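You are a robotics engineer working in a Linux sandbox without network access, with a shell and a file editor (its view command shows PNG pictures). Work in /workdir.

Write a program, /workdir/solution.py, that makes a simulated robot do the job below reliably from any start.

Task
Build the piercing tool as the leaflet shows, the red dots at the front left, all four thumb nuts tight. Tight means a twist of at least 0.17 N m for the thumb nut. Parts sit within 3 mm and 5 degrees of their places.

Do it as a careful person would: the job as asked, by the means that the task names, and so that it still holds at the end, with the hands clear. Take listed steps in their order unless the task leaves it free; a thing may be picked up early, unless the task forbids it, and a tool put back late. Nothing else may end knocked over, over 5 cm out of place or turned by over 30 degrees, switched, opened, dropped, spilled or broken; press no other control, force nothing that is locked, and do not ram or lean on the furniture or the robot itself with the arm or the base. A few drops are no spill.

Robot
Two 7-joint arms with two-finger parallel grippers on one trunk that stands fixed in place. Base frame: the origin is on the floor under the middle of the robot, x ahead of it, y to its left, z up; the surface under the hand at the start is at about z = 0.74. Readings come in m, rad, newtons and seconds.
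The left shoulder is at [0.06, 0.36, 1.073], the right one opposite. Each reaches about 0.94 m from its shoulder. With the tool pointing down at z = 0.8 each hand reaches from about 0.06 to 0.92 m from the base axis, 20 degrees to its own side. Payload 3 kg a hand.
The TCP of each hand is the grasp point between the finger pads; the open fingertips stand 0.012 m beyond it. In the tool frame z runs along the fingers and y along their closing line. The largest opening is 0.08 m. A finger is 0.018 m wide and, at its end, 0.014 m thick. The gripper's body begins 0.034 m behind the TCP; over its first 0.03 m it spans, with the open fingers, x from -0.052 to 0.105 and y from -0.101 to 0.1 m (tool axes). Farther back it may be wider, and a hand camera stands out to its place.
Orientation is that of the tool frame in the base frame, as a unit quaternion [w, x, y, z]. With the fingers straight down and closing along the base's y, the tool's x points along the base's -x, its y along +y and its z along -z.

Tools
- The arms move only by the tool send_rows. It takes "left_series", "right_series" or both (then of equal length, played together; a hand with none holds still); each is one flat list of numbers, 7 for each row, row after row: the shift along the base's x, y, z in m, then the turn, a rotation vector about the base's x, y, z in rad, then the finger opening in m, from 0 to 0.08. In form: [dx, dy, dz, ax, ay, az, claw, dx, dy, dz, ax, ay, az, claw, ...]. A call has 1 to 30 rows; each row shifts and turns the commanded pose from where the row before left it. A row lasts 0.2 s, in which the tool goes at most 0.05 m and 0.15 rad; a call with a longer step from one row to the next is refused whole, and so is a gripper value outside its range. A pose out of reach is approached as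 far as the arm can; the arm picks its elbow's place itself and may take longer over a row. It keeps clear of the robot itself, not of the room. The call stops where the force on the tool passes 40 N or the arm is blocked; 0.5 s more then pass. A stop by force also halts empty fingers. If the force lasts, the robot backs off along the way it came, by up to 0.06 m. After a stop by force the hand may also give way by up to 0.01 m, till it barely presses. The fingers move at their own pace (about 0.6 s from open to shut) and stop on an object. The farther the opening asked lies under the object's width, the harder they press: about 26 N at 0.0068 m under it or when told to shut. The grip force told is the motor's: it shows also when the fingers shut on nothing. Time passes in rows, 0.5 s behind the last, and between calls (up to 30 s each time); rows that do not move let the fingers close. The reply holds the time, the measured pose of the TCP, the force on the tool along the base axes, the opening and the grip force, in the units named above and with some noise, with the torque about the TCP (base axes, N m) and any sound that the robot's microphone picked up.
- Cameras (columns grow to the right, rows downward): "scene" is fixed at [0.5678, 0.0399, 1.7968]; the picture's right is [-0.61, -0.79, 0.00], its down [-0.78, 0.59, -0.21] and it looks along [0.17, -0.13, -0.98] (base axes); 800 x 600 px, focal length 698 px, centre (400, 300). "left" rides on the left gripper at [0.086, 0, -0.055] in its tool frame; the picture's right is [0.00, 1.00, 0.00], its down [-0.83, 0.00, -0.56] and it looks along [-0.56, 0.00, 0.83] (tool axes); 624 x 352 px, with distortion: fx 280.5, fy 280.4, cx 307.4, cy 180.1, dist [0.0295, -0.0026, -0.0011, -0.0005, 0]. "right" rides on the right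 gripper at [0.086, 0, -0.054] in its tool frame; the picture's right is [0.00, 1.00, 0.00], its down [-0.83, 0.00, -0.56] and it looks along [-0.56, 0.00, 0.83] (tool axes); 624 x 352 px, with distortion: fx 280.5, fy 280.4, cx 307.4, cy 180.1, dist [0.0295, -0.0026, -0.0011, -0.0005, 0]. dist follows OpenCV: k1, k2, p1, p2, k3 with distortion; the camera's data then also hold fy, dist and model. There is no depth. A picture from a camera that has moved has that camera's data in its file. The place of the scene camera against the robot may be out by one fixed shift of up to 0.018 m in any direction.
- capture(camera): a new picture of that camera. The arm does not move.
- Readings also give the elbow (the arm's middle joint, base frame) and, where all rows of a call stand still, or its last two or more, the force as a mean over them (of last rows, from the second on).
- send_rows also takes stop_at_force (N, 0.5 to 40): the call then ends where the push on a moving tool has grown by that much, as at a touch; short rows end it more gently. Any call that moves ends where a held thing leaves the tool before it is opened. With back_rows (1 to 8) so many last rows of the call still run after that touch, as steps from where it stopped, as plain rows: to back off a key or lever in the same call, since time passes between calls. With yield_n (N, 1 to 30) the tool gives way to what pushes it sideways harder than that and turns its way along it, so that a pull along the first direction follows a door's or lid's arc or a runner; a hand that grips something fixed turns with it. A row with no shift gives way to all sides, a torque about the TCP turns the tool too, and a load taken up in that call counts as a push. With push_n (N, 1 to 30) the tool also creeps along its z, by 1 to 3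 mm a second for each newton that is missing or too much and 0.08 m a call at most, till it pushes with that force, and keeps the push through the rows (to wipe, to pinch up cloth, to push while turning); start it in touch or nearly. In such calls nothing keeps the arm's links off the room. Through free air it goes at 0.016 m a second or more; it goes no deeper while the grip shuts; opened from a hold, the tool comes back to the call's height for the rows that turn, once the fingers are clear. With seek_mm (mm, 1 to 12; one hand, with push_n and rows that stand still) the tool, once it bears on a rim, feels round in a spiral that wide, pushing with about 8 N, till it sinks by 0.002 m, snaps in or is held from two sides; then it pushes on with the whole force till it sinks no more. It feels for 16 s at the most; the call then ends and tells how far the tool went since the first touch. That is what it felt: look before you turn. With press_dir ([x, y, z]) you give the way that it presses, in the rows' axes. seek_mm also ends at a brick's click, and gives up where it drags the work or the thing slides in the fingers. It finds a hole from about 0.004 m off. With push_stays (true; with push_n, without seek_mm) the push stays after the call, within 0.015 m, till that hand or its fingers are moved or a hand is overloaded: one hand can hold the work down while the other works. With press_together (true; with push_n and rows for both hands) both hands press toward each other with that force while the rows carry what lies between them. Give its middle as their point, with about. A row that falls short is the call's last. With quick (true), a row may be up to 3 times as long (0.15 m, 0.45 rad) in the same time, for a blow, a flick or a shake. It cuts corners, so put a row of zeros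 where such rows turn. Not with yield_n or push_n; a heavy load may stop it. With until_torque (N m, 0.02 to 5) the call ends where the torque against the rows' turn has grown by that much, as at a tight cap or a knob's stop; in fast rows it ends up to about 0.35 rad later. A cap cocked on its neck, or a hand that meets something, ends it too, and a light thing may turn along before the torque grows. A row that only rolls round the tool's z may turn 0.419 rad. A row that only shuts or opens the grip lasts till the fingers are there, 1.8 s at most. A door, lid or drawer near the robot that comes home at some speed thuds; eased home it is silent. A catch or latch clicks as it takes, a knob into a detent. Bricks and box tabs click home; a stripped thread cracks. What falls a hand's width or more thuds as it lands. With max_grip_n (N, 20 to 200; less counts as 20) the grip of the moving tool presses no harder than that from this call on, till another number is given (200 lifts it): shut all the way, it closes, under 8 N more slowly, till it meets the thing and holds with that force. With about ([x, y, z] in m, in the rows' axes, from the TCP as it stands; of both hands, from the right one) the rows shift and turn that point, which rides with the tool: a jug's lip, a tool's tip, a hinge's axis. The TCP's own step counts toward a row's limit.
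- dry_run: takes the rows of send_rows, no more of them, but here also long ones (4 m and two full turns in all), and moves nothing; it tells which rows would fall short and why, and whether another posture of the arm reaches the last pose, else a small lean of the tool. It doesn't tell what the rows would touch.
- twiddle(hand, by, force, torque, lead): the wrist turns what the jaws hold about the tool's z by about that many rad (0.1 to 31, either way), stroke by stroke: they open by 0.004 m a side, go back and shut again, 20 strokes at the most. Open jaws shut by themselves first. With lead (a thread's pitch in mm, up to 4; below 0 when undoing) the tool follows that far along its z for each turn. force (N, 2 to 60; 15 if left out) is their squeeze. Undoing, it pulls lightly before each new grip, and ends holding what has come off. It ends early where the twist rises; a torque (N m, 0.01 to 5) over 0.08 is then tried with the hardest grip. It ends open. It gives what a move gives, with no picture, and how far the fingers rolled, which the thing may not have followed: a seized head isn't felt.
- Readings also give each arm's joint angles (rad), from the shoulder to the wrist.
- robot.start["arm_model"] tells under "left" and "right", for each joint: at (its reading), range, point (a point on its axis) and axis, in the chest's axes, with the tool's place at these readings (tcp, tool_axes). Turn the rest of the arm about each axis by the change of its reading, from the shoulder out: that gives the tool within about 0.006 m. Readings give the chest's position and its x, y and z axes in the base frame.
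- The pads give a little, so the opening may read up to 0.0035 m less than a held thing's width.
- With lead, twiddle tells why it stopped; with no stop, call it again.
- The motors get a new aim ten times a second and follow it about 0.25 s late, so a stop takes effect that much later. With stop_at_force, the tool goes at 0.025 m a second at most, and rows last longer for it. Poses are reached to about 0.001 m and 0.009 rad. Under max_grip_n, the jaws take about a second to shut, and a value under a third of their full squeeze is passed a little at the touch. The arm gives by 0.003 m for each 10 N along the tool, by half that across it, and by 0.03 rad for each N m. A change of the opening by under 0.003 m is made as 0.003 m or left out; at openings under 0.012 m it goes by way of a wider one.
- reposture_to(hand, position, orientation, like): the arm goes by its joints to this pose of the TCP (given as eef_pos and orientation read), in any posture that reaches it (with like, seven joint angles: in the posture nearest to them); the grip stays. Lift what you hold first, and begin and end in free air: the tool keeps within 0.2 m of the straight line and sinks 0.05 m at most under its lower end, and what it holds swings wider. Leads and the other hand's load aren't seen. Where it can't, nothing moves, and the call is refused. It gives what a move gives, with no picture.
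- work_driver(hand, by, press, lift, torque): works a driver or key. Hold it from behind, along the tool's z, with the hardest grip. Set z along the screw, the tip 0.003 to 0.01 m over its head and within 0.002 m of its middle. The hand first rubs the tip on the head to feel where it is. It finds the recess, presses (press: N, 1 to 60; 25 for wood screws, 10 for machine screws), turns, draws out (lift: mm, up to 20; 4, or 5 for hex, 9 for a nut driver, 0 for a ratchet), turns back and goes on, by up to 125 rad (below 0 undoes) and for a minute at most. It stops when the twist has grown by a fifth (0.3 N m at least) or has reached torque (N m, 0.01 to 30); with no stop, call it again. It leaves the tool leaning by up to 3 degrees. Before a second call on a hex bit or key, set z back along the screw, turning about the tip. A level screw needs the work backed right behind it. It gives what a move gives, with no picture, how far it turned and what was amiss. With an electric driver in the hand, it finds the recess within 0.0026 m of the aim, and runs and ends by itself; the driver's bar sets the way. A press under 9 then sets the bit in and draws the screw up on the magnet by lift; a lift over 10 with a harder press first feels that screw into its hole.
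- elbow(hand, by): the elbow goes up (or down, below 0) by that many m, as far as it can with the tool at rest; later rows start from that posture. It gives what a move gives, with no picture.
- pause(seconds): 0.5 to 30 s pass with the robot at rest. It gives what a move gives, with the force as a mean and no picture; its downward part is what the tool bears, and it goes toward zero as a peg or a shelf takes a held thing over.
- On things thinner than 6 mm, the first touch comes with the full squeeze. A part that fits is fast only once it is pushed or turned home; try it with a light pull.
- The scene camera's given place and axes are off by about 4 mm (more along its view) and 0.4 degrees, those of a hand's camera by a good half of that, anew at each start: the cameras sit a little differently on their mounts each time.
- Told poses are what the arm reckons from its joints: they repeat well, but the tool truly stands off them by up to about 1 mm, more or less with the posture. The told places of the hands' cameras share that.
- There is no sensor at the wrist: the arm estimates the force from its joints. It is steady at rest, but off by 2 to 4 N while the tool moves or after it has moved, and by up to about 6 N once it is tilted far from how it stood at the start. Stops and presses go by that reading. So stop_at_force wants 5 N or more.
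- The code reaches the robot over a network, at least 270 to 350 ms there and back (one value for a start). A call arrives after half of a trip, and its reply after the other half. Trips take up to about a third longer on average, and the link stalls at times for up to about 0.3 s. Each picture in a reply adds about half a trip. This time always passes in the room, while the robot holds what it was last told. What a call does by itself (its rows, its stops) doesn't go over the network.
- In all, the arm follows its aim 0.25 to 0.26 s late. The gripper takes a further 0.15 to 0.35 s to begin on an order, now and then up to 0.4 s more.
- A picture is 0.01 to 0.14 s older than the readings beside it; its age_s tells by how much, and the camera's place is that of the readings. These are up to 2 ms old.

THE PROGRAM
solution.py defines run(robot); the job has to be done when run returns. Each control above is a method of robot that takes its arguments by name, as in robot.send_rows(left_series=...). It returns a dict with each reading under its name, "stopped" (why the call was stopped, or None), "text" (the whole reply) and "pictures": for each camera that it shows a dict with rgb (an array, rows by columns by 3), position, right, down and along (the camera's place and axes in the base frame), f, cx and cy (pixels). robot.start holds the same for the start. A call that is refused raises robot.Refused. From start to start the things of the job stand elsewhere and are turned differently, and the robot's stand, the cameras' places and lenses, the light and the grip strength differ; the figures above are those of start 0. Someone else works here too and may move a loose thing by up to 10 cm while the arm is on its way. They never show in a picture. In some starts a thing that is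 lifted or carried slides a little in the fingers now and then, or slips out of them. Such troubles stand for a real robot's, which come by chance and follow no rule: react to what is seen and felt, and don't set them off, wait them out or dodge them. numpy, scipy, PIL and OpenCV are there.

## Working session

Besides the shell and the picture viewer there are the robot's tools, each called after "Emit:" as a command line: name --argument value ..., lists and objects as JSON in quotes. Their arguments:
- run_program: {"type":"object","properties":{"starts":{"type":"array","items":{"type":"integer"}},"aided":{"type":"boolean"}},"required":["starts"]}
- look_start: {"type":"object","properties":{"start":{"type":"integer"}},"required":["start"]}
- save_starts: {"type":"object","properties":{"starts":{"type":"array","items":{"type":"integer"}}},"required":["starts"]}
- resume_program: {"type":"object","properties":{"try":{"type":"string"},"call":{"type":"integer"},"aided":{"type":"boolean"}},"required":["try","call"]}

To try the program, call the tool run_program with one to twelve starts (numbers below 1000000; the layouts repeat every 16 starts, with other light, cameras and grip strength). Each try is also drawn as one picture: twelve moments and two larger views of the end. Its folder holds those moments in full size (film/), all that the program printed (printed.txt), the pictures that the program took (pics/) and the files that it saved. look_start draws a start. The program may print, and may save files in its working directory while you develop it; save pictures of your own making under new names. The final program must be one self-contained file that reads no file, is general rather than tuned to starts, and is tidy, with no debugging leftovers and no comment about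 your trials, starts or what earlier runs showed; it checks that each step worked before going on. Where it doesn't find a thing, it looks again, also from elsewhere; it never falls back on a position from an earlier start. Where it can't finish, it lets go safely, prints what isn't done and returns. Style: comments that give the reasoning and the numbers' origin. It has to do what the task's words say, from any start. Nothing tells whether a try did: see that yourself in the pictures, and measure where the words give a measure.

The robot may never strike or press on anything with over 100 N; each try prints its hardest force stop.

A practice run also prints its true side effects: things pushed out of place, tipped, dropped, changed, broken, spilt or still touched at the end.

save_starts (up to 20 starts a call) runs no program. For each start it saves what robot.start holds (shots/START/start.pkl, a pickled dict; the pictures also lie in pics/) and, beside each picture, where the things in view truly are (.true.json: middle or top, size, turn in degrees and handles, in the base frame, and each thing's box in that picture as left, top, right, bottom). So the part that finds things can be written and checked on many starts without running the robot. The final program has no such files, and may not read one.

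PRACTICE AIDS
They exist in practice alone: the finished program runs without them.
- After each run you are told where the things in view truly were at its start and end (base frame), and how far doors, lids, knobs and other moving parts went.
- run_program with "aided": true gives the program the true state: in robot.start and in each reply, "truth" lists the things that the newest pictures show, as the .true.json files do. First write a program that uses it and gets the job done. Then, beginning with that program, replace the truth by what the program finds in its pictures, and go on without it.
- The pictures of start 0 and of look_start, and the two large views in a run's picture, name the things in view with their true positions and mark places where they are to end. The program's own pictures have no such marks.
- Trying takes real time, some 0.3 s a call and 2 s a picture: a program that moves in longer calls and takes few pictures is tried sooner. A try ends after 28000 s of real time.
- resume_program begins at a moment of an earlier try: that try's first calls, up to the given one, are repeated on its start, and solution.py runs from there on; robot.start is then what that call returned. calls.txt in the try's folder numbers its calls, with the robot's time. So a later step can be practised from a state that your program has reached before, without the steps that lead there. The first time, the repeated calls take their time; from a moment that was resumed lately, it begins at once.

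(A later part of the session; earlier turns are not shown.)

```bash
cd /workdir && cat src/60_handling.py src/70_arranging.py
```

```text
# ---------------------------------------------------------------- handling

def grip_axes_over(point, yaw, tilt):
    """The tool pose whose lowest fingertip corner is level with a point, the TCP above it."""
    drop = 12 * np.cos(tilt) + 9 * abs(np.sin(tilt))
    return frame(point + UP * drop, tool_axes(yaw, tilt))


# How far above a part's underside the fingertips end. What lies lower has to stay free to go
# into its hole; on a nut and a spring, the palm has to stay above the pillars (112 mm).
TIP_HEIGHT = {DIE_PLATE: 2.5, STRIPPER: 2, HOLDER: 2.5, BACKING: 6, SPACER: 2.5, NUT: 8.3,
              SPRING: 49, **dict.fromkeys(BUTTONS, 12), **dict.fromkeys(PUNCHES, 45.5)}
SLACK = 10.0  # how much wider than a part the fingers open beside it
ALL_ROUND = np.arange(0, 360, 10) * DEG
# Spreads in the tool frame. The pads centre and square a part; it can only move along them and
# turn about their line: a little as they shut, and more if it slides.
IN_HAND = np.array([1, 0.15, 0.3, 0.005, 0.02, 0.005])
SLID = np.array([6, 0.15, 6, 0.005, 0.2, 0.005])


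class Handler(Bench):
    """Taking parts up and putting them down."""

    def best_hold(self, arm, part, pose, tilt, offset, yaws):
        """The best of the yaws for holding a part that is at a pose, as (merit, tool pose)."""
        shape = part.shape
        point = carry(pose, (offset, 0, TIP_HEIGHT[shape]))
        best = -np.inf, None
        for yaw in yaws:
            tool = grip_axes_over(point, yaw, tilt)
            spare = min(arm.spare_reach(tool), arm.spare_reach(shifted(tool, 60 * UP)))
            ease = min(spare, 30) / 15 - arm.posture(tool)[2] / 3
            if spare > 7 and ease + 8 > best[0]:
                gap = self.clearance(arm, tool, shape.width + SLACK, ignore=[part])
                if gap > 0.7 and ease + min(gap, 8) > best[0]:
                    best = ease + min(gap, 8), tool
        return best

    def plan(self, arm, part, goal, upright_yaw=None):
        """(merit, tool pose for taking a part, tool pose for putting it at a goal), or None.

        Tilting the hand, or gripping a plate off its middle, adds reach. With upright_yaw the
        hand has to end upright and at that yaw.
        """
        shape, plans = part.shape, []
        tilts = [0, 12, 20, 28, 35] if shape.round else [0, 8, 14, 20]
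        holds = [(0, 0)] if shape.round else list(itertools.product((0, 6, 12), (0, np.pi)))
        for tilt in np.array(tilts if upright_yaw is None else [0]) * DEG:
            for offset, end in holds:
                cost = 8 * tilt + 0.15 * offset
                if plans and max(plan[0] for plan in plans) > 20 - cost:
                    continue
                ends = []
                for pose in (part.pose, goal):
                    yaws = ALL_ROUND if shape.round else [heading(pose[:3, 0]) + end]
                    if pose is goal and upright_yaw is not None:
                        yaws = [upright_yaw]
                    ends.append(self.best_hold(arm, part, pose, tilt, offset * np.cos(end), yaws))
                    if ends[-1][1] is None:
                        break
                else:
                    plans.append((ends[0][0] + ends[1][0] - cost, ends[0][1], ends[1][1]))
        return max(plans, key=lambda plan: plan[0], default=None)

    def over(self, arm, tool, least):
        """The lowest pose over another at which the fingers are free to open and shut."""
        for height in range(least, 130, 5):
            pose = shifted(tool, UP * height)
            if all(self.clearance(arm, pose, opening) > 5 for opening in (80, 55, 30)):
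                break
        return pose

    def grasp(self, arm, part, tool):
        """Look at a part from close by, and shut the fingers on it."""
        shape, before = part.shape, part.pose
        self.travel(arm, self.over(arm, tool, 30), opening=80)
        if not self.relocate(part, [arm.look()]):
            raise Setback(f"the {part.name} is not where it was")
        if shape.round:
            tool = shifted(tool, part.pose[:3, 3] - before[:3, 3])
        else:
            tool = part.pose @ inverse(before) @ tool
        arm.set_fingers(shape.width + SLACK)
        if arm.move(shifted(tool, UP * 25), tool, step=4, stop_at_force=10):
            raise Setback(f"the fingers met something on the way to the {part.name}")
        arm.settle(tool, within=0.7)
        arm.set_fingers(0)
        if not arm.holds(shape):
            raise Setback(f"the fingers shut to {arm.width:.0f} mm on the {part.name}")

    def take(self, arm, part, tool):
        self.grasp(arm, part, tool)
        grip = inverse(arm.pose) @ part.pose
        centring = carry(grip, UP * TIP_HEIGHT[part.shape])[1]
        arm.load, arm.grip = part, shifted(grip, (0, -centring, 0))
        if arm.rise(15, step=5) or not arm.holds(part.shape):
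            raise Setback(f"the {part.name} did not come up")

    def measure_grip(self, arm, view):
        """See how the load sits in the fingers. It has slid if that explains the picture better."""
        part, trials = arm.load, []
        others = [other for other in self.parts if other is not part]
        for spread, reaches, doubt in ((IN_HAND, (4, 3, 2, 1.5), 0),
                                       (SLID, (14, 10, 7, 5, 3, 2, 1.5), 0.1)):
            trial = Part(part.shape, arm.pose @ arm.grip)
            fit([trial], [view], others, spread, arm.pose[:3, :3], reaches=reaches)
            trials.append((support(trial, [view], others)[0] - doubt, trial.pose))
        edges, part.pose = max(trials, key=lambda trial: trial[0])
        if edges < 0.25 or not arm.holds(part.shape):
            raise Setback(f"the {part.name} does not show between the fingers")
        arm.grip = inverse(arm.pose) @ part.pose

    @staticmethod
    def tool_for(arm, place, tool):
        """The tool pose, near the given one, that brings the load upright onto a place."""
        turned = tool @ arm.grip if arm.load.shape.round else place
        return flat(*place[:3, 3], heading(turned[:3, 0])) @ inverse(arm.grip)

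    def put_down(self, arm, spot, tool):
        part = arm.load
        self.travel(arm, shifted(self.tool_for(arm, spot, tool), UP * 12))
        self.measure_grip(arm, arm.look())
        tool = self.tool_for(arm, spot, tool)
        arm.move(shifted(tool, UP * 5), shifted(tool, UP * -2), step=2, stop_at_force=6)
        pose = arm.pose @ arm.grip
        part.pose = flat(*pose[:2, 3], TABLE, heading(pose[:3, 0]))
        self.release(arm)

    @staticmethod
    def release(arm):
        arm.set_fingers(arm.load.shape.width + SLACK)
        arm.load = None
        arm.rise(25)


# ---------------------------------------------------------------- bringing things within reach

def pillar_feet(pose):
    return carry(pose, [(x, 0, 0) for x in PILLARS])


def ghosts(shape, poses):
    return [Part(shape, pose) for pose in poses]


def slide(pose, by):
    """The poses that a thing passes when it is pulled straight along the table."""
    return [shifted(pose, by * share) for share in np.linspace(0, 1, int(norm(by) / 10) + 2)]


def trail(pose, pillar, by):
    """The poses that the bolster passes when one pillar is pulled. Friction makes it swing
    about a point 165 mm from that pillar (as measured), and that point trails behind."""
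    x = PILLARS[pillar]
    foot, pivot = carry(pose, [(x, 0, 0), (x - 165 * np.sign(x), 0, 0)])
    poses = []
    for at in np.linspace(foot, foot + by, 10):
        outward = unit(at - pivot)
        pivot = at - 165 * outward
        poses.append(flat(*at - abs(x) * outward, heading(x * outward)))
    return poses


def walk(pose, site):
    """The poses that the bolster passes when its pillars are pulled to a site by turns."""
    poses = [pose]
    for pillar in (0, 1, 0):
        poses += trail(poses[-1], pillar, (pillar_feet(site) - pillar_feet(poses[-1]))[pillar])
    return poses


class Arranger(Handler):
    """The bolster starts beyond the left hand's reach, and the die plate and the punches beyond
    the reach of an upright hand. They are drawn nearer, after their way has been cleared."""

    ROOM = 22.0  # kept free round the way of a thing that is pulled: a finger and a margin

    def __init__(self, robot):
        super().__init__(robot)
        self.site = None
        self.stand_drawn = False

    def arms_for(self, part):
        """The arms, first the one on the side where the part's kind is laid out."""
        on_left = part.shape.round and part.shape is not NUT
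        return [self.left, self.right] if on_left else [self.right, self.left]

    def movable(self):
        return [part for part in self.parts
                if part is not self.bolster and part.shape not in (STAND, *PUNCHES)]

    def in_the_way(self, area, parts):
        distance = floor_plan(area)
        return [part for part in parts if distance(part.skin[::3]).min() < self.ROOM]

    def free_spots(self, part, arm, keep_off=()):
        """Places within easy reach and with room for the fingers all round, nearest first."""
        to_parts = floor_plan([other for other in self.parts if other is not part])
        to_area = floor_plan([Part(BOLSTER, self.site), *self.stand_way(), *keep_off])
        spots = area_grid(10, TABLE).reshape(-1, 3)
        # An upright hand reaches 800 mm from its shoulder; the table begins at x = 540.
        spots = spots[(norm((spots - arm.shoulder)[:, :2]) < 765)
                      & (spots[:, 1] > AREA_LOW[1] + 90) & (spots[:, 1] < AREA_HIGH[1] - 90)]
        rim = outline(part.shape.solids[0], 0, 8)[0]
        options = []
        for spin in [0] if part.shape.round else np.arange(-90, 91, 30) * DEG:
            yaw = heading(part.pose[:3, 0]) + spin
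            points = spots[:, None] + carry(flat(0, 0, 0, yaw), rim)
            room = np.minimum(to_parts(points), to_area(points) - 4).min(1)
            cost = norm(spots - part.middle) + 60 * abs(spin) + 8 * (36 - room).clip(0)
            good = (room > self.ROOM + 2) & (points[..., 0].min(1) > 575)
            options += [(c, spot, yaw) for c, spot in zip(cost[good], spots[good])]
        options.sort(key=lambda option: option[0])
        return [flat(*spot, yaw) for _, spot, yaw in options[:60:4]]

    def set_aside(self, part, keep_off=()):
        """Move a part to a free spot; False if no hand can."""
        for spot in self.free_spots(part, self.arms_for(part)[0], keep_off):
            for arm in self.arms_for(part):
                if plan := self.plan(arm, part, spot):
                    self.take(arm, part, plan[1])
                    self.put_down(arm, spot, plan[2])
                    return True
        return False

    def free(self, part, keep_off=()):
        """Get a part to a free spot, if need be after drawing it nearer or moving a neighbour."""
        neighbours = [other for other in self.movable() if other is not part]
        neighbours.sort(key=lambda other: floor_plan([part])(other.skin).min())
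        if not part.shape.round and norm((part.middle - self.right.shoulder)[:2]) > 785:
            self.bring_plate(part)
        elif not (self.set_aside(part, keep_off) or any(
                self.set_aside(other, [*keep_off, Part(other.shape, other.pose)])
                for other in neighbours[:3])):
            raise Setback(f"no hand can get at the {part.name}")

    def clear(self, area, but=None):
        for _ in self.parts:
            blocking = self.in_the_way(area, [part for part in self.movable() if part is not but])
            if not blocking:
                return
            self.free(max(blocking, key=lambda part: part.shape.height), area)
        raise Setback("the way cannot be cleared")

    def stand_pull(self):
        """How far to draw the stand: till its punches are 850 mm from the shoulder, which takes
        a tilt of 20 degrees, but well short of the 5 cm that it may end out of place."""
        farthest = max((norm((punch.middle - self.left.shoulder)[:2])
                        for punch in self.loose(*PUNCHES)), default=0)
        if self.stand_drawn or farthest < 864:
            return np.zeros(3)
        way = (self.left.shoulder - self.loose(STAND)[0].middle) * (1, 1, 0)
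        return unit(way) * min(farthest - 850, 38)

    def stand_way(self):
        return ghosts(STAND, slide(self.loose(STAND)[0].pose, self.stand_pull()))

    def choose_site(self):
        """A place for the bolster where both hands get over both studs, with little in the way."""
        pose, to_stand, options = self.bolster.pose, floor_plan(self.stand_way()), []
        for x, y in itertools.product(range(660, 741, 10), range(-40, 41, 10)):
            site = flat(x, y, TABLE, -np.pi / 2)
            studs = carry(site, [(stud, 0, 50) for stud in STUDS])
            if all(arm.spare_reach(frame(stud, tool_axes(0))) > 18
                   for arm in (self.left, self.right) for stud in studs):
                blocking = self.in_the_way(ghosts(BOLSTER, walk(pose, site)), self.movable())
                crowding = max(0, 45 - to_stand(Part(BOLSTER, site).skin).min())
                cost = sum(1 if part.shape.round else 3 for part in blocking) + crowding / 10
                options.append((cost + norm(site[:3, 3] - pose[:3, 3]) / 200, site))
        return min(options, key=lambda option: option[0])[1]

    def pillar_hold(self, point, by):
        """An arm and a pose for gripping a pillar so that a pad, not friction, pushes it."""
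        options = []
        for arm, tilt, side, askew in itertools.product(
                (self.right, self.left), (0, 10, 20, 28, 35), (-90, 90), range(-45, 46, 15)):
            tool = grip_axes_over(point, heading(by) + (side + askew) * DEG, tilt * DEG)
            spare = min(arm.spare_reach(shifted(tool, step)) for step in (0, by, 50 * UP))
            if spare > 7:
                # A nearly stretched arm is stiff, so its force comes with a jolt.
                cost = tilt / 20 + (askew / 20) ** 2 + max(0, 50 - spare) / 20
                options.append((cost + (norm(arm.aim[:3, 3] - point) > 300) / 2, arm, tool))
        for _, arm, tool in sorted(options, key=lambda option: option[0]):
            if all(self.clearance(arm, shifted(tool, share * by), 36, ignore) > 3
                   for share, ignore in [(0, []), (0.5, [self.bolster]), (1, [self.bolster])]):
                return arm, tool
        raise Setback("no hand can grip the bolster's pillar")

    def pull_pillar(self, pillar, by):
        bolster = self.bolster
        foot = pillar_feet(bolster.pose)[pillar]
        # With the fingertips 72 mm up the palm clears the pillar, and the bolster does not tip.
        arm, tool = self.pillar_hold(foot + 72 * UP, by)
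        self.travel(arm, shifted(tool, 45 * UP), opening=80)
        if not self.relocate(bolster, [arm.look()]):
            raise Setback("the bolster is not where it was")
        tool = shifted(tool, pillar_feet(bolster.pose)[pillar] - foot)
        if arm.move(tool, step=5, opening=36, stop_at_force=10):
            raise Setback("the fingers met something on the way to the pillar")
        arm.set_fingers(0)
        # The arm gives 0.55 mm for each newton; it takes 20 N to draw the bolster lengthwise
        # and 13 N to swing one end round.
        lengthwise = abs(unit(by) @ bolster.pose[:3, 0])
        arm.move(shifted(tool, by + unit(by) * 0.55 * (13 + 7 * lengthwise)), step=3)
        moved = (arm.pose[:3, 3] - tool[:3, 3]) * (1, 1, 0)
        arm.move(shifted(tool, moved), step=5)  # slacken, so that the hand does not spring on
        arm.set_fingers(36)
        arm.rise(45, step=10)
        arm.set_fingers(80)
        bolster.pose = trail(bolster.pose, pillar, moved)[-1]
        if not self.relocate(bolster, [arm.look()], pulled=True):
            raise Setback("the bolster did not follow")

    def bring_bolster(self):
        if self.site is None:
            self.site = self.choose_site()
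        self.clear(ghosts(BOLSTER, walk(self.bolster.pose, self.site)))
        for _ in range(10):
            misses = pillar_feet(self.site) - pillar_feet(self.bolster.pose)
            if norm(misses).max() < 10:
                return
            pillar = 0 if norm(misses[0]) > 9 else 1
            self.pull_pillar(pillar, misses[pillar] / np.ceil(norm(misses[pillar]) / 70))
        raise Setback("the bolster does not get to its site")

    def bring_stand(self):
        """Draw the stand by its middle punch, which does not turn it."""
        arm, stand, by = self.left, self.loose(STAND)[0], self.stand_pull()
        if not by.any():
            return
        self.clear(self.stand_way())
        punch = min(self.loose(*PUNCHES), key=lambda part: norm(part.middle - stand.middle))
        holds = (self.best_hold(arm, punch, punch.pose, tilt * DEG, 0, ALL_ROUND)[1]
                 for tilt in (20, 28, 35, 42))
        tool = next((tool for tool in holds if tool is not None), None)
        if tool is None:
            raise Setback("the punch stand is out of reach")
        self.grasp(arm, punch, tool)
        self.stand_drawn = True
        arm.move(shifted(arm.aim, by), step=3)
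        arm.set_fingers(punch.shape.width + SLACK)
        arm.rise(30)
        arm.set_fingers(80)
        view, drawn = arm.look(), self.loose(STAND, *PUNCHES)
        for part in drawn:
            part.pose = shifted(part.pose, by)
        before = stand.pose
        if not self.relocate(stand, [view], pulled=True):
            raise Setback("the punch stand did not follow")
        for punch in self.loose(*PUNCHES):
            punch.pose = stand.pose @ inverse(before) @ punch.pose

    def bring_plate(self, plate):
        """Draw a plate that is too far off to be gripped, by pressing the fingertips on it."""
        arm, options = self.right, []
        out = (plate.middle - arm.shoulder) * (1, 1, 0)
        others = [part for part in self.parts if part is not plate]
        for bearing in np.arange(-6, 7) * DEG:
            by = 772 * along(heading(out) + bearing) - out
            blocking = self.in_the_way(ghosts(plate.shape, slide(plate.pose, by)), others)
            fixed = sum(part not in self.movable() for part in blocking)
            options.append((100 * fixed + len(blocking) + norm(by) / 60, by))
        by = min(options, key=lambda option: option[0])[1]
        self.clear(ghosts(plate.shape, slide(plate.pose, by)), plate)
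        point = carry(plate.pose, UP * plate.shape.top)
        for tilt in (10, 20, 28, 35, 40):
            tool = frame(point, tool_axes(heading(out) + np.pi, tilt * DEG)) @ frame((9, 0, -12))
            if arm.spare_reach(shifted(tool, -3 * UP)) > 5:
                break
        self.travel(arm, shifted(tool, 30 * UP), opening=80)
        if not self.relocate(plate, [arm.look()]):
            raise Setback(f"the {plate.name} is not where it was")
        arm.move(shifted(tool, 6 * UP), step=6, opening=0)
        arm.move(shifted(tool, -5 * UP), step=1, stop_at_force=6)
        # 2 mm beyond the touch make some 4 N, and rubber grips the plate better than the table.
        start = shifted(tool, UP * (arm.pose[2, 3] - tool[2, 3] - 2))
        arm.move(start)
        arm.move(shifted(start, by), step=3)
        arm.rise(35, opening=80)
        plate.pose = shifted(plate.pose, by)
        if not self.relocate(plate, [arm.look()], pulled=True):
            raise Setback(f"the {plate.name} did not follow")
```

```bash
cd /workdir && cat src/80_assembling.py; cat dev/t_common.py dev/d1.py dev/lib.py dev/looks.py dev/tr.py dev/mkstate.py dev/t_drop.py dev/build.py
```

```text
# ---------------------------------------------------------------- assembling

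class Seat(NamedTuple):
    """Where a part belongs, in the bolster's frame."""
    shape: Shape
    x: float
    z: float
    entry: float  # the height of its underside when it first meets its stud, pillar or hole
    rest: float = 0  # how far above its seat it stays until it is pressed or screwed home

    @property
    def name(self):
        side = "" if abs(self.x) < STUDS[1] else "left " if self.x < 0 else "right "
        level = "" if self.shape is not NUT else "lower " if self.z < 100 else "upper "
        return level + side + self.shape.name


# The leaflet's order. Each height is the sum of the parts below; the studs end at 70 and 128 and
# the pillars at 112. A button's fit is tight for the last 7 mm; a thread is 7.5 mm long.
SEATS = [
    Seat(DIE_PLATE, 0, 25, entry=70),
    *[Seat(button, x, 25, entry=39, rest=7) for button, x in zip(BUTTONS, STATIONS)],
    *[Seat(SPACER, x, 39, entry=70) for x in STUDS],
    Seat(STRIPPER, 0, 51, entry=70),
    *[Seat(NUT, x, 61, entry=70, rest=7.5) for x in STUDS],
    *[Seat(SPRING, x, 25, entry=112) for x in PILLARS],
    Seat(HOLDER, 0, 86, entry=112),
    *[Seat(punch, x, 56, entry=100) for punch, x in zip(PUNCHES, STATIONS)],
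    Seat(BACKING, 0, 100, entry=128),
    *[Seat(NUT, x, 119, entry=128, rest=7.5) for x in STUDS],
]
# The hand's told place is up to 1 mm off, so the tool may seem that far off the table.
NEARBY = np.array([5, 5, 0.7, 0.004, 0.004, 0.05])
SEATED = np.array([0.7, 0.7, 3, 0.02, 0.02, 0.01])
# Fingers on a lower nut clear the pillar while they close 33 degrees or more off the tool's axis.
STROKE = 110 * DEG
PITCH = 1.25  # M8
TIGHT = 0.18  # N m; the task asks for 0.17


class Assembler(Arranger):
    """Building the tool up, part by part."""

    def place_of(self, seat):
        return self.bolster.pose @ flat(seat.x, 0, seat.z)

    def stroke_start(self, arm):
        """The yaw at which the hand begins a stroke on a nut."""
        return heading(self.bolster.pose[:3, 0]) + (arm is self.right) * np.pi + STROKE / 2

    def choose(self, seat):
        """An arm, a part for a seat, and the tool poses for taking it and for seating it."""
        place = shifted(self.place_of(seat), UP * seat.rest)
        for _ in range(4):
            parts = self.loose(seat.shape)
            for arm in self.arms_for(parts[0]):
                yaw = self.stroke_start(arm) if seat.shape is NUT else None
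                options = [(plan, part) for part in parts
                           if (plan := self.plan(arm, part, place, yaw))]
                if options:
                    # What stands nearest to the tool goes first, before that grows taller.
                    (_, taking, seating), part = max(options, key=lambda option: (
                        option[0][0] - norm(option[1].middle - place[:3, 3]) / 20))
                    return arm, part, taking, seating
            self.free(parts[0])
        raise Setback(f"no hand can bring the {seat.name} to its seat")

    def sight_tool(self, view):
        """The tool's pose as one view has it, or None if too little of it shows there."""
        seen = Part(self.bolster.shape, self.bolster.pose)
        others = [part for part in self.parts if part is not self.bolster]
        fit([seen], [view], others, NEARBY, reaches=(5, 3, 2, 1.5))
        if support(seen, [view], others)[0] < 0.45:
            return None
        self.bolster.pose = flat(*seen.pose[:2, 3], TABLE, heading(seen.pose[:3, 0]))
        return seen.pose

    def aim_load(self, arm, seat, tool):
        """Hold the load over its seat and look at both; returns the tool pose that seats it."""
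        for aside in (0, 55):  # a long plate hides what is right under it
            hover = self.bolster.pose @ flat(seat.x, -aside, seat.entry + 7)
            self.travel(arm, self.tool_for(arm, hover, tool))
            view = arm.look()
            self.measure_grip(arm, view)
            if (pose := self.sight_tool(view)) is not None:
                return self.tool_for(arm, pose @ flat(seat.x, 0, seat.z), tool)
        raise Setback("the tool is not where it was")

    @staticmethod
    def lower(arm, seat, tool):
        """Lower the load until it rests; True if that is as deep as it should be."""
        def height():
            return arm.pose[2, 3] - tool[2, 3] - seat.rest

        arm.move(shifted(tool, UP * (seat.entry - seat.z + 5)), step=12)
        arm.settle(shifted(tool, UP * (seat.entry - seat.z + 3)), within=0.6)
        for _ in range(2):
            arm.move(shifted(tool, UP * (seat.rest - 3)), step=2, stop_at_force=6)
            if height() < 1.2:
                break
            arm.seek()
            tool = shifted(tool, (arm.pose[:3, 3] - tool[:3, 3]) * (1, 1, 0))
            if height() < 2:
                break
        return height() < 2 and arm.holds(seat.shape)

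    def seen_height(self, arm, seat, others, expected):
        """How far above its seat a part shows from where the hand is, or None if it does not."""
        place, view = self.place_of(seat), arm.look()
        trial = Part(seat.shape, shifted(place, UP * expected))
        fit([trial], [view], others, SEATED, reaches=(5, 3, 2, 1.5))
        offset = trial.pose[:3, 3] - place[:3, 3]
        if support(trial, [view], others)[0] > 0.3 and norm(offset[:2]) < 2.5:
            return offset[2]
        return None

    def install(self, seat):
        arm, part, taking, tool = self.choose(seat)
        self.take(arm, part, taking)
        for _ in range(3):
            tool = self.aim_load(arm, seat, tool)
            if self.lower(arm, seat, tool):
                break
            arm.move(shifted(tool, UP * (seat.entry - seat.z + 7)), step=3, stop_at_force=15)
        else:
            raise Setback(f"the {seat.name} does not go onto its seat")
        if seat.shape is NUT:
            arm.rise(-1)  # a push of 2 N starts the thread
            arm.ratchet(STROKE, NUT.width + 7)
        self.release(arm)
        self.parts.remove(part)
        self.seen_height(arm, seat, self.parts, seat.rest)
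        self.bolster.shape = self.bolster.shape.joined(seat.shape, seat.x, seat.z)

    def nearest_arm(self, point):
        return min((self.left, self.right), key=lambda arm: norm(arm.aim[:3, 3] - point))

    def press_home(self, seat):
        """Press a button in with the shut fingertips; the grip alone slides at under 20 N."""
        top = carry(self.place_of(seat), UP * seat.shape.height)
        arm = self.nearest_arm(top)
        # Palm and camera come below the pillars' tops; at 30 degrees both pass beside them.
        tool = grip_axes_over(top, self.stroke_start(arm) - STROKE / 2 + 30 * DEG, 0)
        for _ in range(2):
            self.travel(arm, shifted(tool, UP * 15), opening=0)
            arm.settle(shifted(tool, UP * 9), within=0.6)
            # The arm bends outward as it presses, which would jam the button: it gives way by
            # 0.4 mm for each newton that pushes it aside.
            for _ in range(22):
                stopped = arm.move(shifted(arm.aim, 0.4 * arm.force * (1, 1, 0) - 2 * UP))
                height = arm.pose[2, 3] - tool[2, 3]
                if stopped or arm.force[2] > 30 or (height < 0.8 and arm.force[2] > 22):
                    break
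            pressed = stopped or arm.force[2] > 15
            arm.move(frame(arm.pose[:3, 3], tool[:3, :3]), shifted(tool, UP * 20), step=5)
            if pressed and abs(height) < 1.3:
                return
        if not pressed or abs(height) > 2.3:
            raise Setback(f"the {seat.name} stands {height:.1f} mm off its seat")

    def tighten(self, seat):
        """Run a nut down in strokes. Its last ones slip, which gives all the twist that the
        fingers have (some 0.2 N m), and the wrist then has to feel the twist asked for."""
        point = carry(self.place_of(seat), UP * TIP_HEIGHT[NUT])
        arm = self.nearest_arm(point)
        tool = grip_axes_over(point, self.stroke_start(arm), 0)
        self.travel(arm, shifted(tool, UP * 25), opening=NUT.width + SLACK)
        if arm.move(shifted(tool, UP * 6), step=4, stop_at_force=10):
            raise Setback(f"the fingers met something on the way to the {seat.name}")
        sink = 2 * PITCH * STROKE / (2 * np.pi)  # in a pair of strokes
        for height in np.arange(seat.rest - 2 * sink, -8 * sink, -sink):
            arm.move(shifted(tool, UP * max(height, 0.5)))
            if arm.ratchet(STROKE, NUT.width + 7):
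                raise Setback(f"the hand was stopped at the {seat.name}")
            if height < -sink and arm.feels_twist(TIGHT):
                arm.move(shifted(tool, UP * 0.5))
                arm.ratchet(STROKE, NUT.width + 7)
                arm.rise(25)
                self.seen_height(arm, seat, [], 0)
                return
        raise Setback(f"the {seat.name} does not get tight")

    def let_go(self, arm):
        """Empty a hand without dropping anything, and lift it clear."""
        arm.aim = arm.pose
        part = arm.load
        if part and arm.holds(part.shape):
            arm.rise(max(15, 900 - arm.aim[2, 3]), step=4, stop_at_force=20)
            part.pose = arm.pose @ arm.grip
            for spot in self.free_spots(part, arm):
                if plan := self.plan(arm, part, spot):
                    return self.put_down(arm, spot, plan[2])
        elif part:
            arm.load = None
            self.note_lost(part)
        if not arm.load:
            arm.set_fingers(arm.width + SLACK)
            arm.rise(max(0, 900 - arm.aim[2, 3]))

    def attempt(self, step, *arguments):
        """Do a step; after a setback, let go, look the table over anew and try again."""
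        for again in range(5):
            try:
                if again:
                    self.let_go(self.left)
                    self.let_go(self.right)
                if again or self.missing:
                    self.survey()
                return step(*arguments)
            except Setback as setback:
                print(f"setback: {setback}")
        raise Setback("five attempts have failed")


def run(robot):
    job, to_do = Assembler(robot), list(SEATS)
    try:
        job.attempt(job.bring_bolster)
        job.attempt(job.bring_stand)
        for seat in SEATS:
            job.attempt(job.install, seat)
            if seat.shape in BUTTONS:
                job.attempt(job.press_home, seat)
            if seat.shape is NUT:
                job.attempt(job.tighten, seat)
            to_do.remove(seat)
            print(f"in place: {seat.name}")
    except Setback as setback:
        print(f"{setback}; not done: " + ", ".join(seat.name for seat in to_do))
    for arm in (job.left, job.right):
        job.park(arm)
import pickle, time
np.set_printoptions(precision=2,suppress=True,linewidth=200)
DEV=dict(n=0,job=None,t=time.time(),STATE=None)
SH={s.name:s for s in [BOLSTER,DIE_PLATE,STRIPPER,HOLDER,BACKING,*BUTTONS,*PUNCHES,SPACER,NUT,SPRING,STAND]}
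def dev_built(job):
    n=len(job.bolster.shape.solids)-len(BOLSTER.solids); k=0
    while n>0: n-=len(SEATS[k].shape.solids); k+=1
    return k
def dev_shape(k):
    sh=BOLSTER
    for s in SEATS[:k]: sh=sh.joined(s.shape,s.x,s.z)
    return sh
def dev_state(job):
    ix=job.parts.index
    return pickle.dumps(dict(parts=[(p.name,p.pose) for p in job.parts],missing=[(p.name,p.pose) for p in job.missing],built=dev_built(job),site=job.site,drawn=job.stand_drawn,
        arms=[(a.mount.error,ix(a.load) if a.load else None,a.grip,a.opening) for a in (job.left,job.right)]))
def dev_load(job,state):
    d=pickle.loads(state)
    job.parts,job.missing=([Part(SH[n],T) for n,T in d[k]] for k in ('parts','missing'))
    job.bolster=[p for p in job.parts+job.missing if p.shape is BOLSTER][0]; job.bolster.shape=dev_shape(d['built'])
    job.site,job.stand_drawn=d['site'],d['drawn']
    for a,(m,l,g,o) in zip((job.left,job.right),d['arms']):
        a.mount.error=m; a.load=None if l is None else job.parts[l]; a.grip=g; a.opening=o
    return d['built']
def dev_install():
    f=open('trace.txt','w')
    def log(*a): print(*a,file=f,flush=True)
    DEV['log']=log
    init=Assembler.__init__
    def init2(self,robot): init(self,robot); DEV['job']=self
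    Assembler.__init__=init2
    call=Link.call
    def call2(self,control,**a):
        r=call(self,control,**a); DEV['n']+=1; DEV['last']=r; R=self.readings
        side='left' if ('left_series' in a or a.get('hand')=='left' or a.get('camera')=='left') else 'right'
        opts={k:v for k,v in a.items() if not k.endswith('series') and k not in('camera','hand')}
        rows=np.reshape(a.get(side+'_series',np.zeros(7)),(-1,7))
        extra={k:v for k,v in r.items() if k not in ('text','pictures','taken','time_s','truth') and not k.startswith(('stop','left_','right_','chest','left joints','right joints'))}
        log(DEV['n'],R['time_s'],control,side[0],len(rows),rows[:,:3].sum(0)*1000,round(rows[-1,6]*1000,1),opts or '','->',np.array(R[side+'_eef_pos'])*1000,'F',R[side+'_wrist_force'],'w',round(R[side+'_gripper_width']*1000,1),R[side+'_grip_force'],(r.get('stopped') or '')[:110],extra or '')
        s=r.get('stopped') or ''
        if s and not any(k in s for k in('as much as was asked','it sank','torque asked','held thing left')): print('STOP',DEV['n'],s[:110])
        return r
    Link.call=call2
    look=Arm.look
    def look2(self):
        v=look(self); r=DEV['last']; v.n=DEV['n']
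        pickle.dump(dict(n=DEV['n'],side=self.side,pic=r['pictures'][self.side],truth=r.get('truth'),tool=self.pose,width=self.width,state=dev_state(DEV['job'])),open('look_%04d.pkl'%DEV['n'],'wb'))
        return v
    Arm.look=look2
    def wrap(name):
        fn=getattr(Assembler,name)
        def w(self,*a,**k):
            log('#',name,[getattr(x,'name',None) or getattr(x,'side','') for x in a],'real',round(time.time()-DEV['t']))
            if name in('install','bring_bolster','bring_stand','tighten','press_home'): open('state_%04d.pkl'%DEV['n'],'wb').write(dev_state(self))
            g=a[0].grip if name=='measure_grip' else None
            r=fn(self,*a,**k)
            if name=='measure_grip': log('#   grip change',a[0].grip[:3,3]-g[:3,3],turn_vector(a[0].grip[:3,:3]@g[:3,:3].T)/DEG)
            if name=='seen_height': log('#   seen',r)
            if name=='choose': log('#   chose',r[0].side,r[1].middle,'tilt',round(norm(r[0].posture(r[2])[0])/DEG))
            return r
        setattr(Assembler,name,w)
    for n in 'survey take put_down measure_grip sight_tool seen_height choose install press_home tighten let_go bring_bolster bring_stand bring_plate pull_pillar free'.split(): wrap(n)
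    sup=support
    def sup2(part,views,others=()):
        r=sup(part,views,others)
        if len(views)==1: log('#   support',part.name,np.round(r,2),part.pose[:3,3])
        return r
    globals()['support']=sup2
    sinit=Setback.__init__
    def s2(self,*a): sinit(self,*a); log('# SETBACK',*a)
    Setback.__init__=s2
dev_install()
exec(open('/workdir/dev/lib.py').read())
run=sys.argv[1]; M={'left':Mount(),'right':Mount()}
fs=sorted(glob.glob(f'/workdir/runs/{run}/look_*.pkl'))
lo=int([l for l in open(f'/workdir/runs/{run}/printed.txt') if 'looks from' in l][0].split()[-1])
V=[load_look(f) for f in fs if int(f[-8:-4])>lo]
V=V[:12] if len(sys.argv)<3 else V[12:]
job=V[0].job
for v in V: v.mount=getattr(job,v.d['side']).mount
T={}
for v in V:
    for t in v.d['truth']: T[(t['name'],tuple(t['centre']))]=t['tilt']
for p in list(job.parts):
    if not job.relocate(p,V): job.note_lost(p); print('lost',p.name)
for kind in KINDS:
    wanted=[p for p in job.missing if p.shape in kind]
    if not wanted: continue
    t0=time.time()
    rests=[(t,TABLE,None) for t in kind[0].tilts]
    found=[s for r in rests for s in sightings(wanted,V,job.parts,*r)]
    got=search(wanted,V,job.parts,rests) if 0 else None
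    placed=[]
    for sc,trial in sorted(found,key=lambda e:-e[0]):
        free=[p for p in wanted if p.shape is trial.shape and p not in placed]
        if free and all(p.gap_to(trial.skin)>-2.5 for p in placed):
            free[0].pose=trial.pose; placed.append(free[0])
            alt=[(round(s,2),t.name[:3],round(t.tilt/DEG)) for s,t in sorted(found,key=lambda e:-e[0]) if norm(t.middle-trial.middle)<12 and (t.shape is not trial.shape or t.pose[:3,2]@trial.pose[:3,2]<0.95 and (abs(t.pose[:3,2]@trial.pose[:3,2])<0.95 or kind[0] in (NUT,*PUNCHES)))][:1]
            tr=[(norm(1000*np.array(k[1])-trial.middle),v) for k,v in T.items() if k[0]==trial.name]
            print(' ',trial.name.ljust(18),trial.middle.round(),'tilt',round(trial.tilt/DEG),'score',round(sc,2),'paint',round(support(trial,V,job.parts)[1],2),'truth',np.round(min(tr),1) if tr else None,'next',alt)
    job.note_found(placed); print(kind[0].name,len(placed),'of',len(wanted),round(time.time()-t0),'s')
sheet([draw(v,job.parts,sc=1.5) for v in [V[i] for i in (0,1,7,10)]])
import glob,pickle,time,sys,os
exec(''.join(open(f).read() for f in sorted(glob.glob('/workdir/src/*.py'))))
exec(open('/workdir/dev/t_common.py').read().replace('\ndev_install()\n','\n'))
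def draw(v,parts,others=None,sc=2,reach=2,crop=None):
    im=cv2.resize((v.image*255).astype(np.uint8)[...,::-1],None,fx=sc,fy=sc,interpolation=cv2.INTER_CUBIC)
    box=[]
    for p in parts:
        pts,tr,n,off,ok=v.match(p,others or parts,reach); ok=ok>GRAIN
        if not len(pts): continue
        uv=v.project(pts); box.append(uv)
        for q,o,k in zip(uv,off,ok):
            cv2.circle(im,tuple(np.round((q+0.5)*sc-0.5).astype(int)),1 if sc>2 else 0,(0,255,0) if k and abs(o)<0.7 else (255,0,255),-1)
    if crop and box:
        b=np.vstack(box); a=np.clip((b.min(0)-crop)*sc,0,None).astype(int); e=((b.max(0)+crop)*sc).astype(int); im=im[a[1]:e[1],a[0]:e[0]]
    return np.ascontiguousarray(im[::-1,::-1])
def sheet(ims,fn='/workdir/v/a.png',W=1900):
    rows=[];cur=[];w=0
    for im in ims:
        im=im[:,:W]
        if w+im.shape[1]>W and cur: rows.append(cur);cur=[];w=0
        cur.append(im);w+=im.shape[1]
    rows.append(cur); out=[]; W=max(sum(i.shape[1] for i in r) for r in rows)
    for r in rows:
        H=max(i.shape[0] for i in r); o=np.zeros((H,W,3),np.uint8); x=0
        for i in r: o[:i.shape[0],x:x+i.shape[1]]=i; x+=i.shape[1]
        out.append(o)
    cv2.imwrite(fn,np.vstack(out))
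class FakeRobot:
    class Refused(Exception): pass
    def __init__(s): s.start=pickle.load(open('/workdir/shots/0/start.pkl','rb'))
def load_look(f,M=None):
    d=pickle.load(open(f,'rb')); job=Assembler(FakeRobot()); dev_load(job,d['state']); arm=getattr(job,d['side'])
    v=View(d['pic'],M[d['side']] if M else arm.mount,d['tool'],d['width']); v.d=d; v.n=d['n']; v.job=job; v.arm=arm; v.parts=job.parts
    q=Rotation.from_matrix(d['tool'][:3,:3]).as_quat()
    arm.link.readings={**arm.link.readings,d['side']+'_eef_pos':d['tool'][:3,3]/1000,d['side']+'_orientation':[q[3],*q[:3]],d['side']+'_gripper_width':d['width']/1000}
    arm.aim=arm.pose
    if arm.load: arm.load.pose=d['tool']@arm.grip
    return v
def load_looks(run,lo=0,hi=10**9,M=None):
    return [load_look(f,M) for f in sorted(glob.glob(f'/workdir/runs/{run}/look_*.pkl')) if lo<=int(f[-8:-4])<=hi]
exec(open('/workdir/dev/lib.py').read())
ims=[]
for a in sys.argv[1:]:
    if '_' in a: run=a; continue
    v=load_look(f'/workdir/runs/{run}/look_%04d.pkl'%int(a))
    im=draw(v,v.parts if os.environ.get('D','0')=='1' else [],sc=float(os.environ.get('SC',1.5)))
    cv2.putText(im,run+' '+a,(5,25),0,0.8,(0,255,255),2); ims.append(im)
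sheet(ims)
import sys,re
# tr.py RUN lo hi : trace lines between calls
run,lo,hi=sys.argv[1],int(sys.argv[2]),int(sys.argv[3]); n=0
for l in open(f'/workdir/runs/{run}/trace.txt'):
    m=re.match(r'(\d+) ',l)
    if m: n=int(m.group(1))
    if lo<=n<=hi:
        l=re.sub(r'\s+',' ',l).replace('send_rows ','').replace('[ ','[').replace(' ]',']').replace("'stop_at_force'",'saf')
        if 'capture' in l: l=' '.join(l.split()[:4])
        print(l[:230])
import sys,pickle
d=f'/workdir/runs/{sys.argv[1]}/'
st=pickle.load(open(d+'look_%04d.pkl'%int(sys.argv[2]),'rb'))['state'] if len(sys.argv)>2 else open(d+'state.pkl','rb').read()
open('/workdir/dev/t_state.py','w').write('STATE='+repr(st)+'\n')
L=open(d+'calls.txt').read().strip().split('\n'); print('calls',len(L),L[-1])
def run(robot):
    """Topple parts on purpose, to get pictures of how they come to rest."""
    job=Assembler(robot); rng=np.random.default_rng(int(robot.start['left_eef_pos'][0]*1e4))
    for _ in range(2):
        try: job.survey(); break
        except Setback as e: print(e)
    job.site=job.bolster.pose; job.stand_drawn=True
    L=[(620,330),(720,330),(800,330),(600,-10),(690,100),(610,220),(760,200)]; Rr=[(600,-230),(700,-240),(590,-560),(600,-130)]
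    todo=job.loose(SPRING)[:1]+job.loose(*PUNCHES)+job.loose(SPACER)+job.loose(*BUTTONS)[:2]+job.loose(NUT)
    dropped=[]
    for part in todo:
        arm=job.arms_for(part)[0]; plan=job.plan(arm,part,part.pose)
        if not plan: print('no plan',part.name); continue
        try:
            job.take(arm,part,plan[1])
            dist=floor_plan([p for p in job.parts if p is not part]+dropped)
            g=area_grid(10,TABLE).reshape(-1,3); g=g[(norm((g-arm.shoulder)[:,:2])<740)&(g[:,0]>610)&(g[:,1]<370)&(g[:,1]>-560)]
            spot=g[np.argmax(dist(g).clip(0,60)+rng.uniform(0,15,len(g)))]
            big=part.shape in (NUT,SPACER)
            for _ in range(50):
                tool=frame(spot+UP*(TIP_HEIGHT[part.shape]+12+rng.uniform(45,75)),tool_axes(rng.uniform(-3,3),(rng.uniform(45,75) if big else 28)*DEG))
                if min(arm.spare_reach(tool),arm.spare_reach(shifted(tool,UP*80)))>20 and job.clearance(arm,tool,50)>8: break
            else: print('no drop pose'); job.put_down(arm,part.pose,plan[1]); continue
            job.travel(arm,tool); arm.set_fingers(50); arm.load=None
            job.parts.remove(part); job.missing.append(part); dropped.append(Part(SPRING,flat(*spot)))
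            arm.rise(40); print('dropped',part.name,spot[:2],'call',DEV['n'])
        except Setback as e:
            print('setback',e); arm.aim=arm.pose
            if arm.load: job.note_lost(arm.load); arm.load=None
            arm.set_fingers(50); arm.rise(60)
    print('looks from',DEV['n'])
    job.look_round(); job.look_round()
    job.park(job.left); job.park(job.right)
    open('state.pkl','wb').write(dev_state(job))
import sys,glob
# usage: build.py [test file ...]  -> solution.py
src=''.join(open(f).read() for f in sorted(glob.glob('/workdir/src/*.py')))
for t in sys.argv[1:]: src+='\n\n'+open(t).read()
open('/workdir/solution.py','w').write(src.rstrip()+'\n')
compile(src,'solution.py','exec')
```

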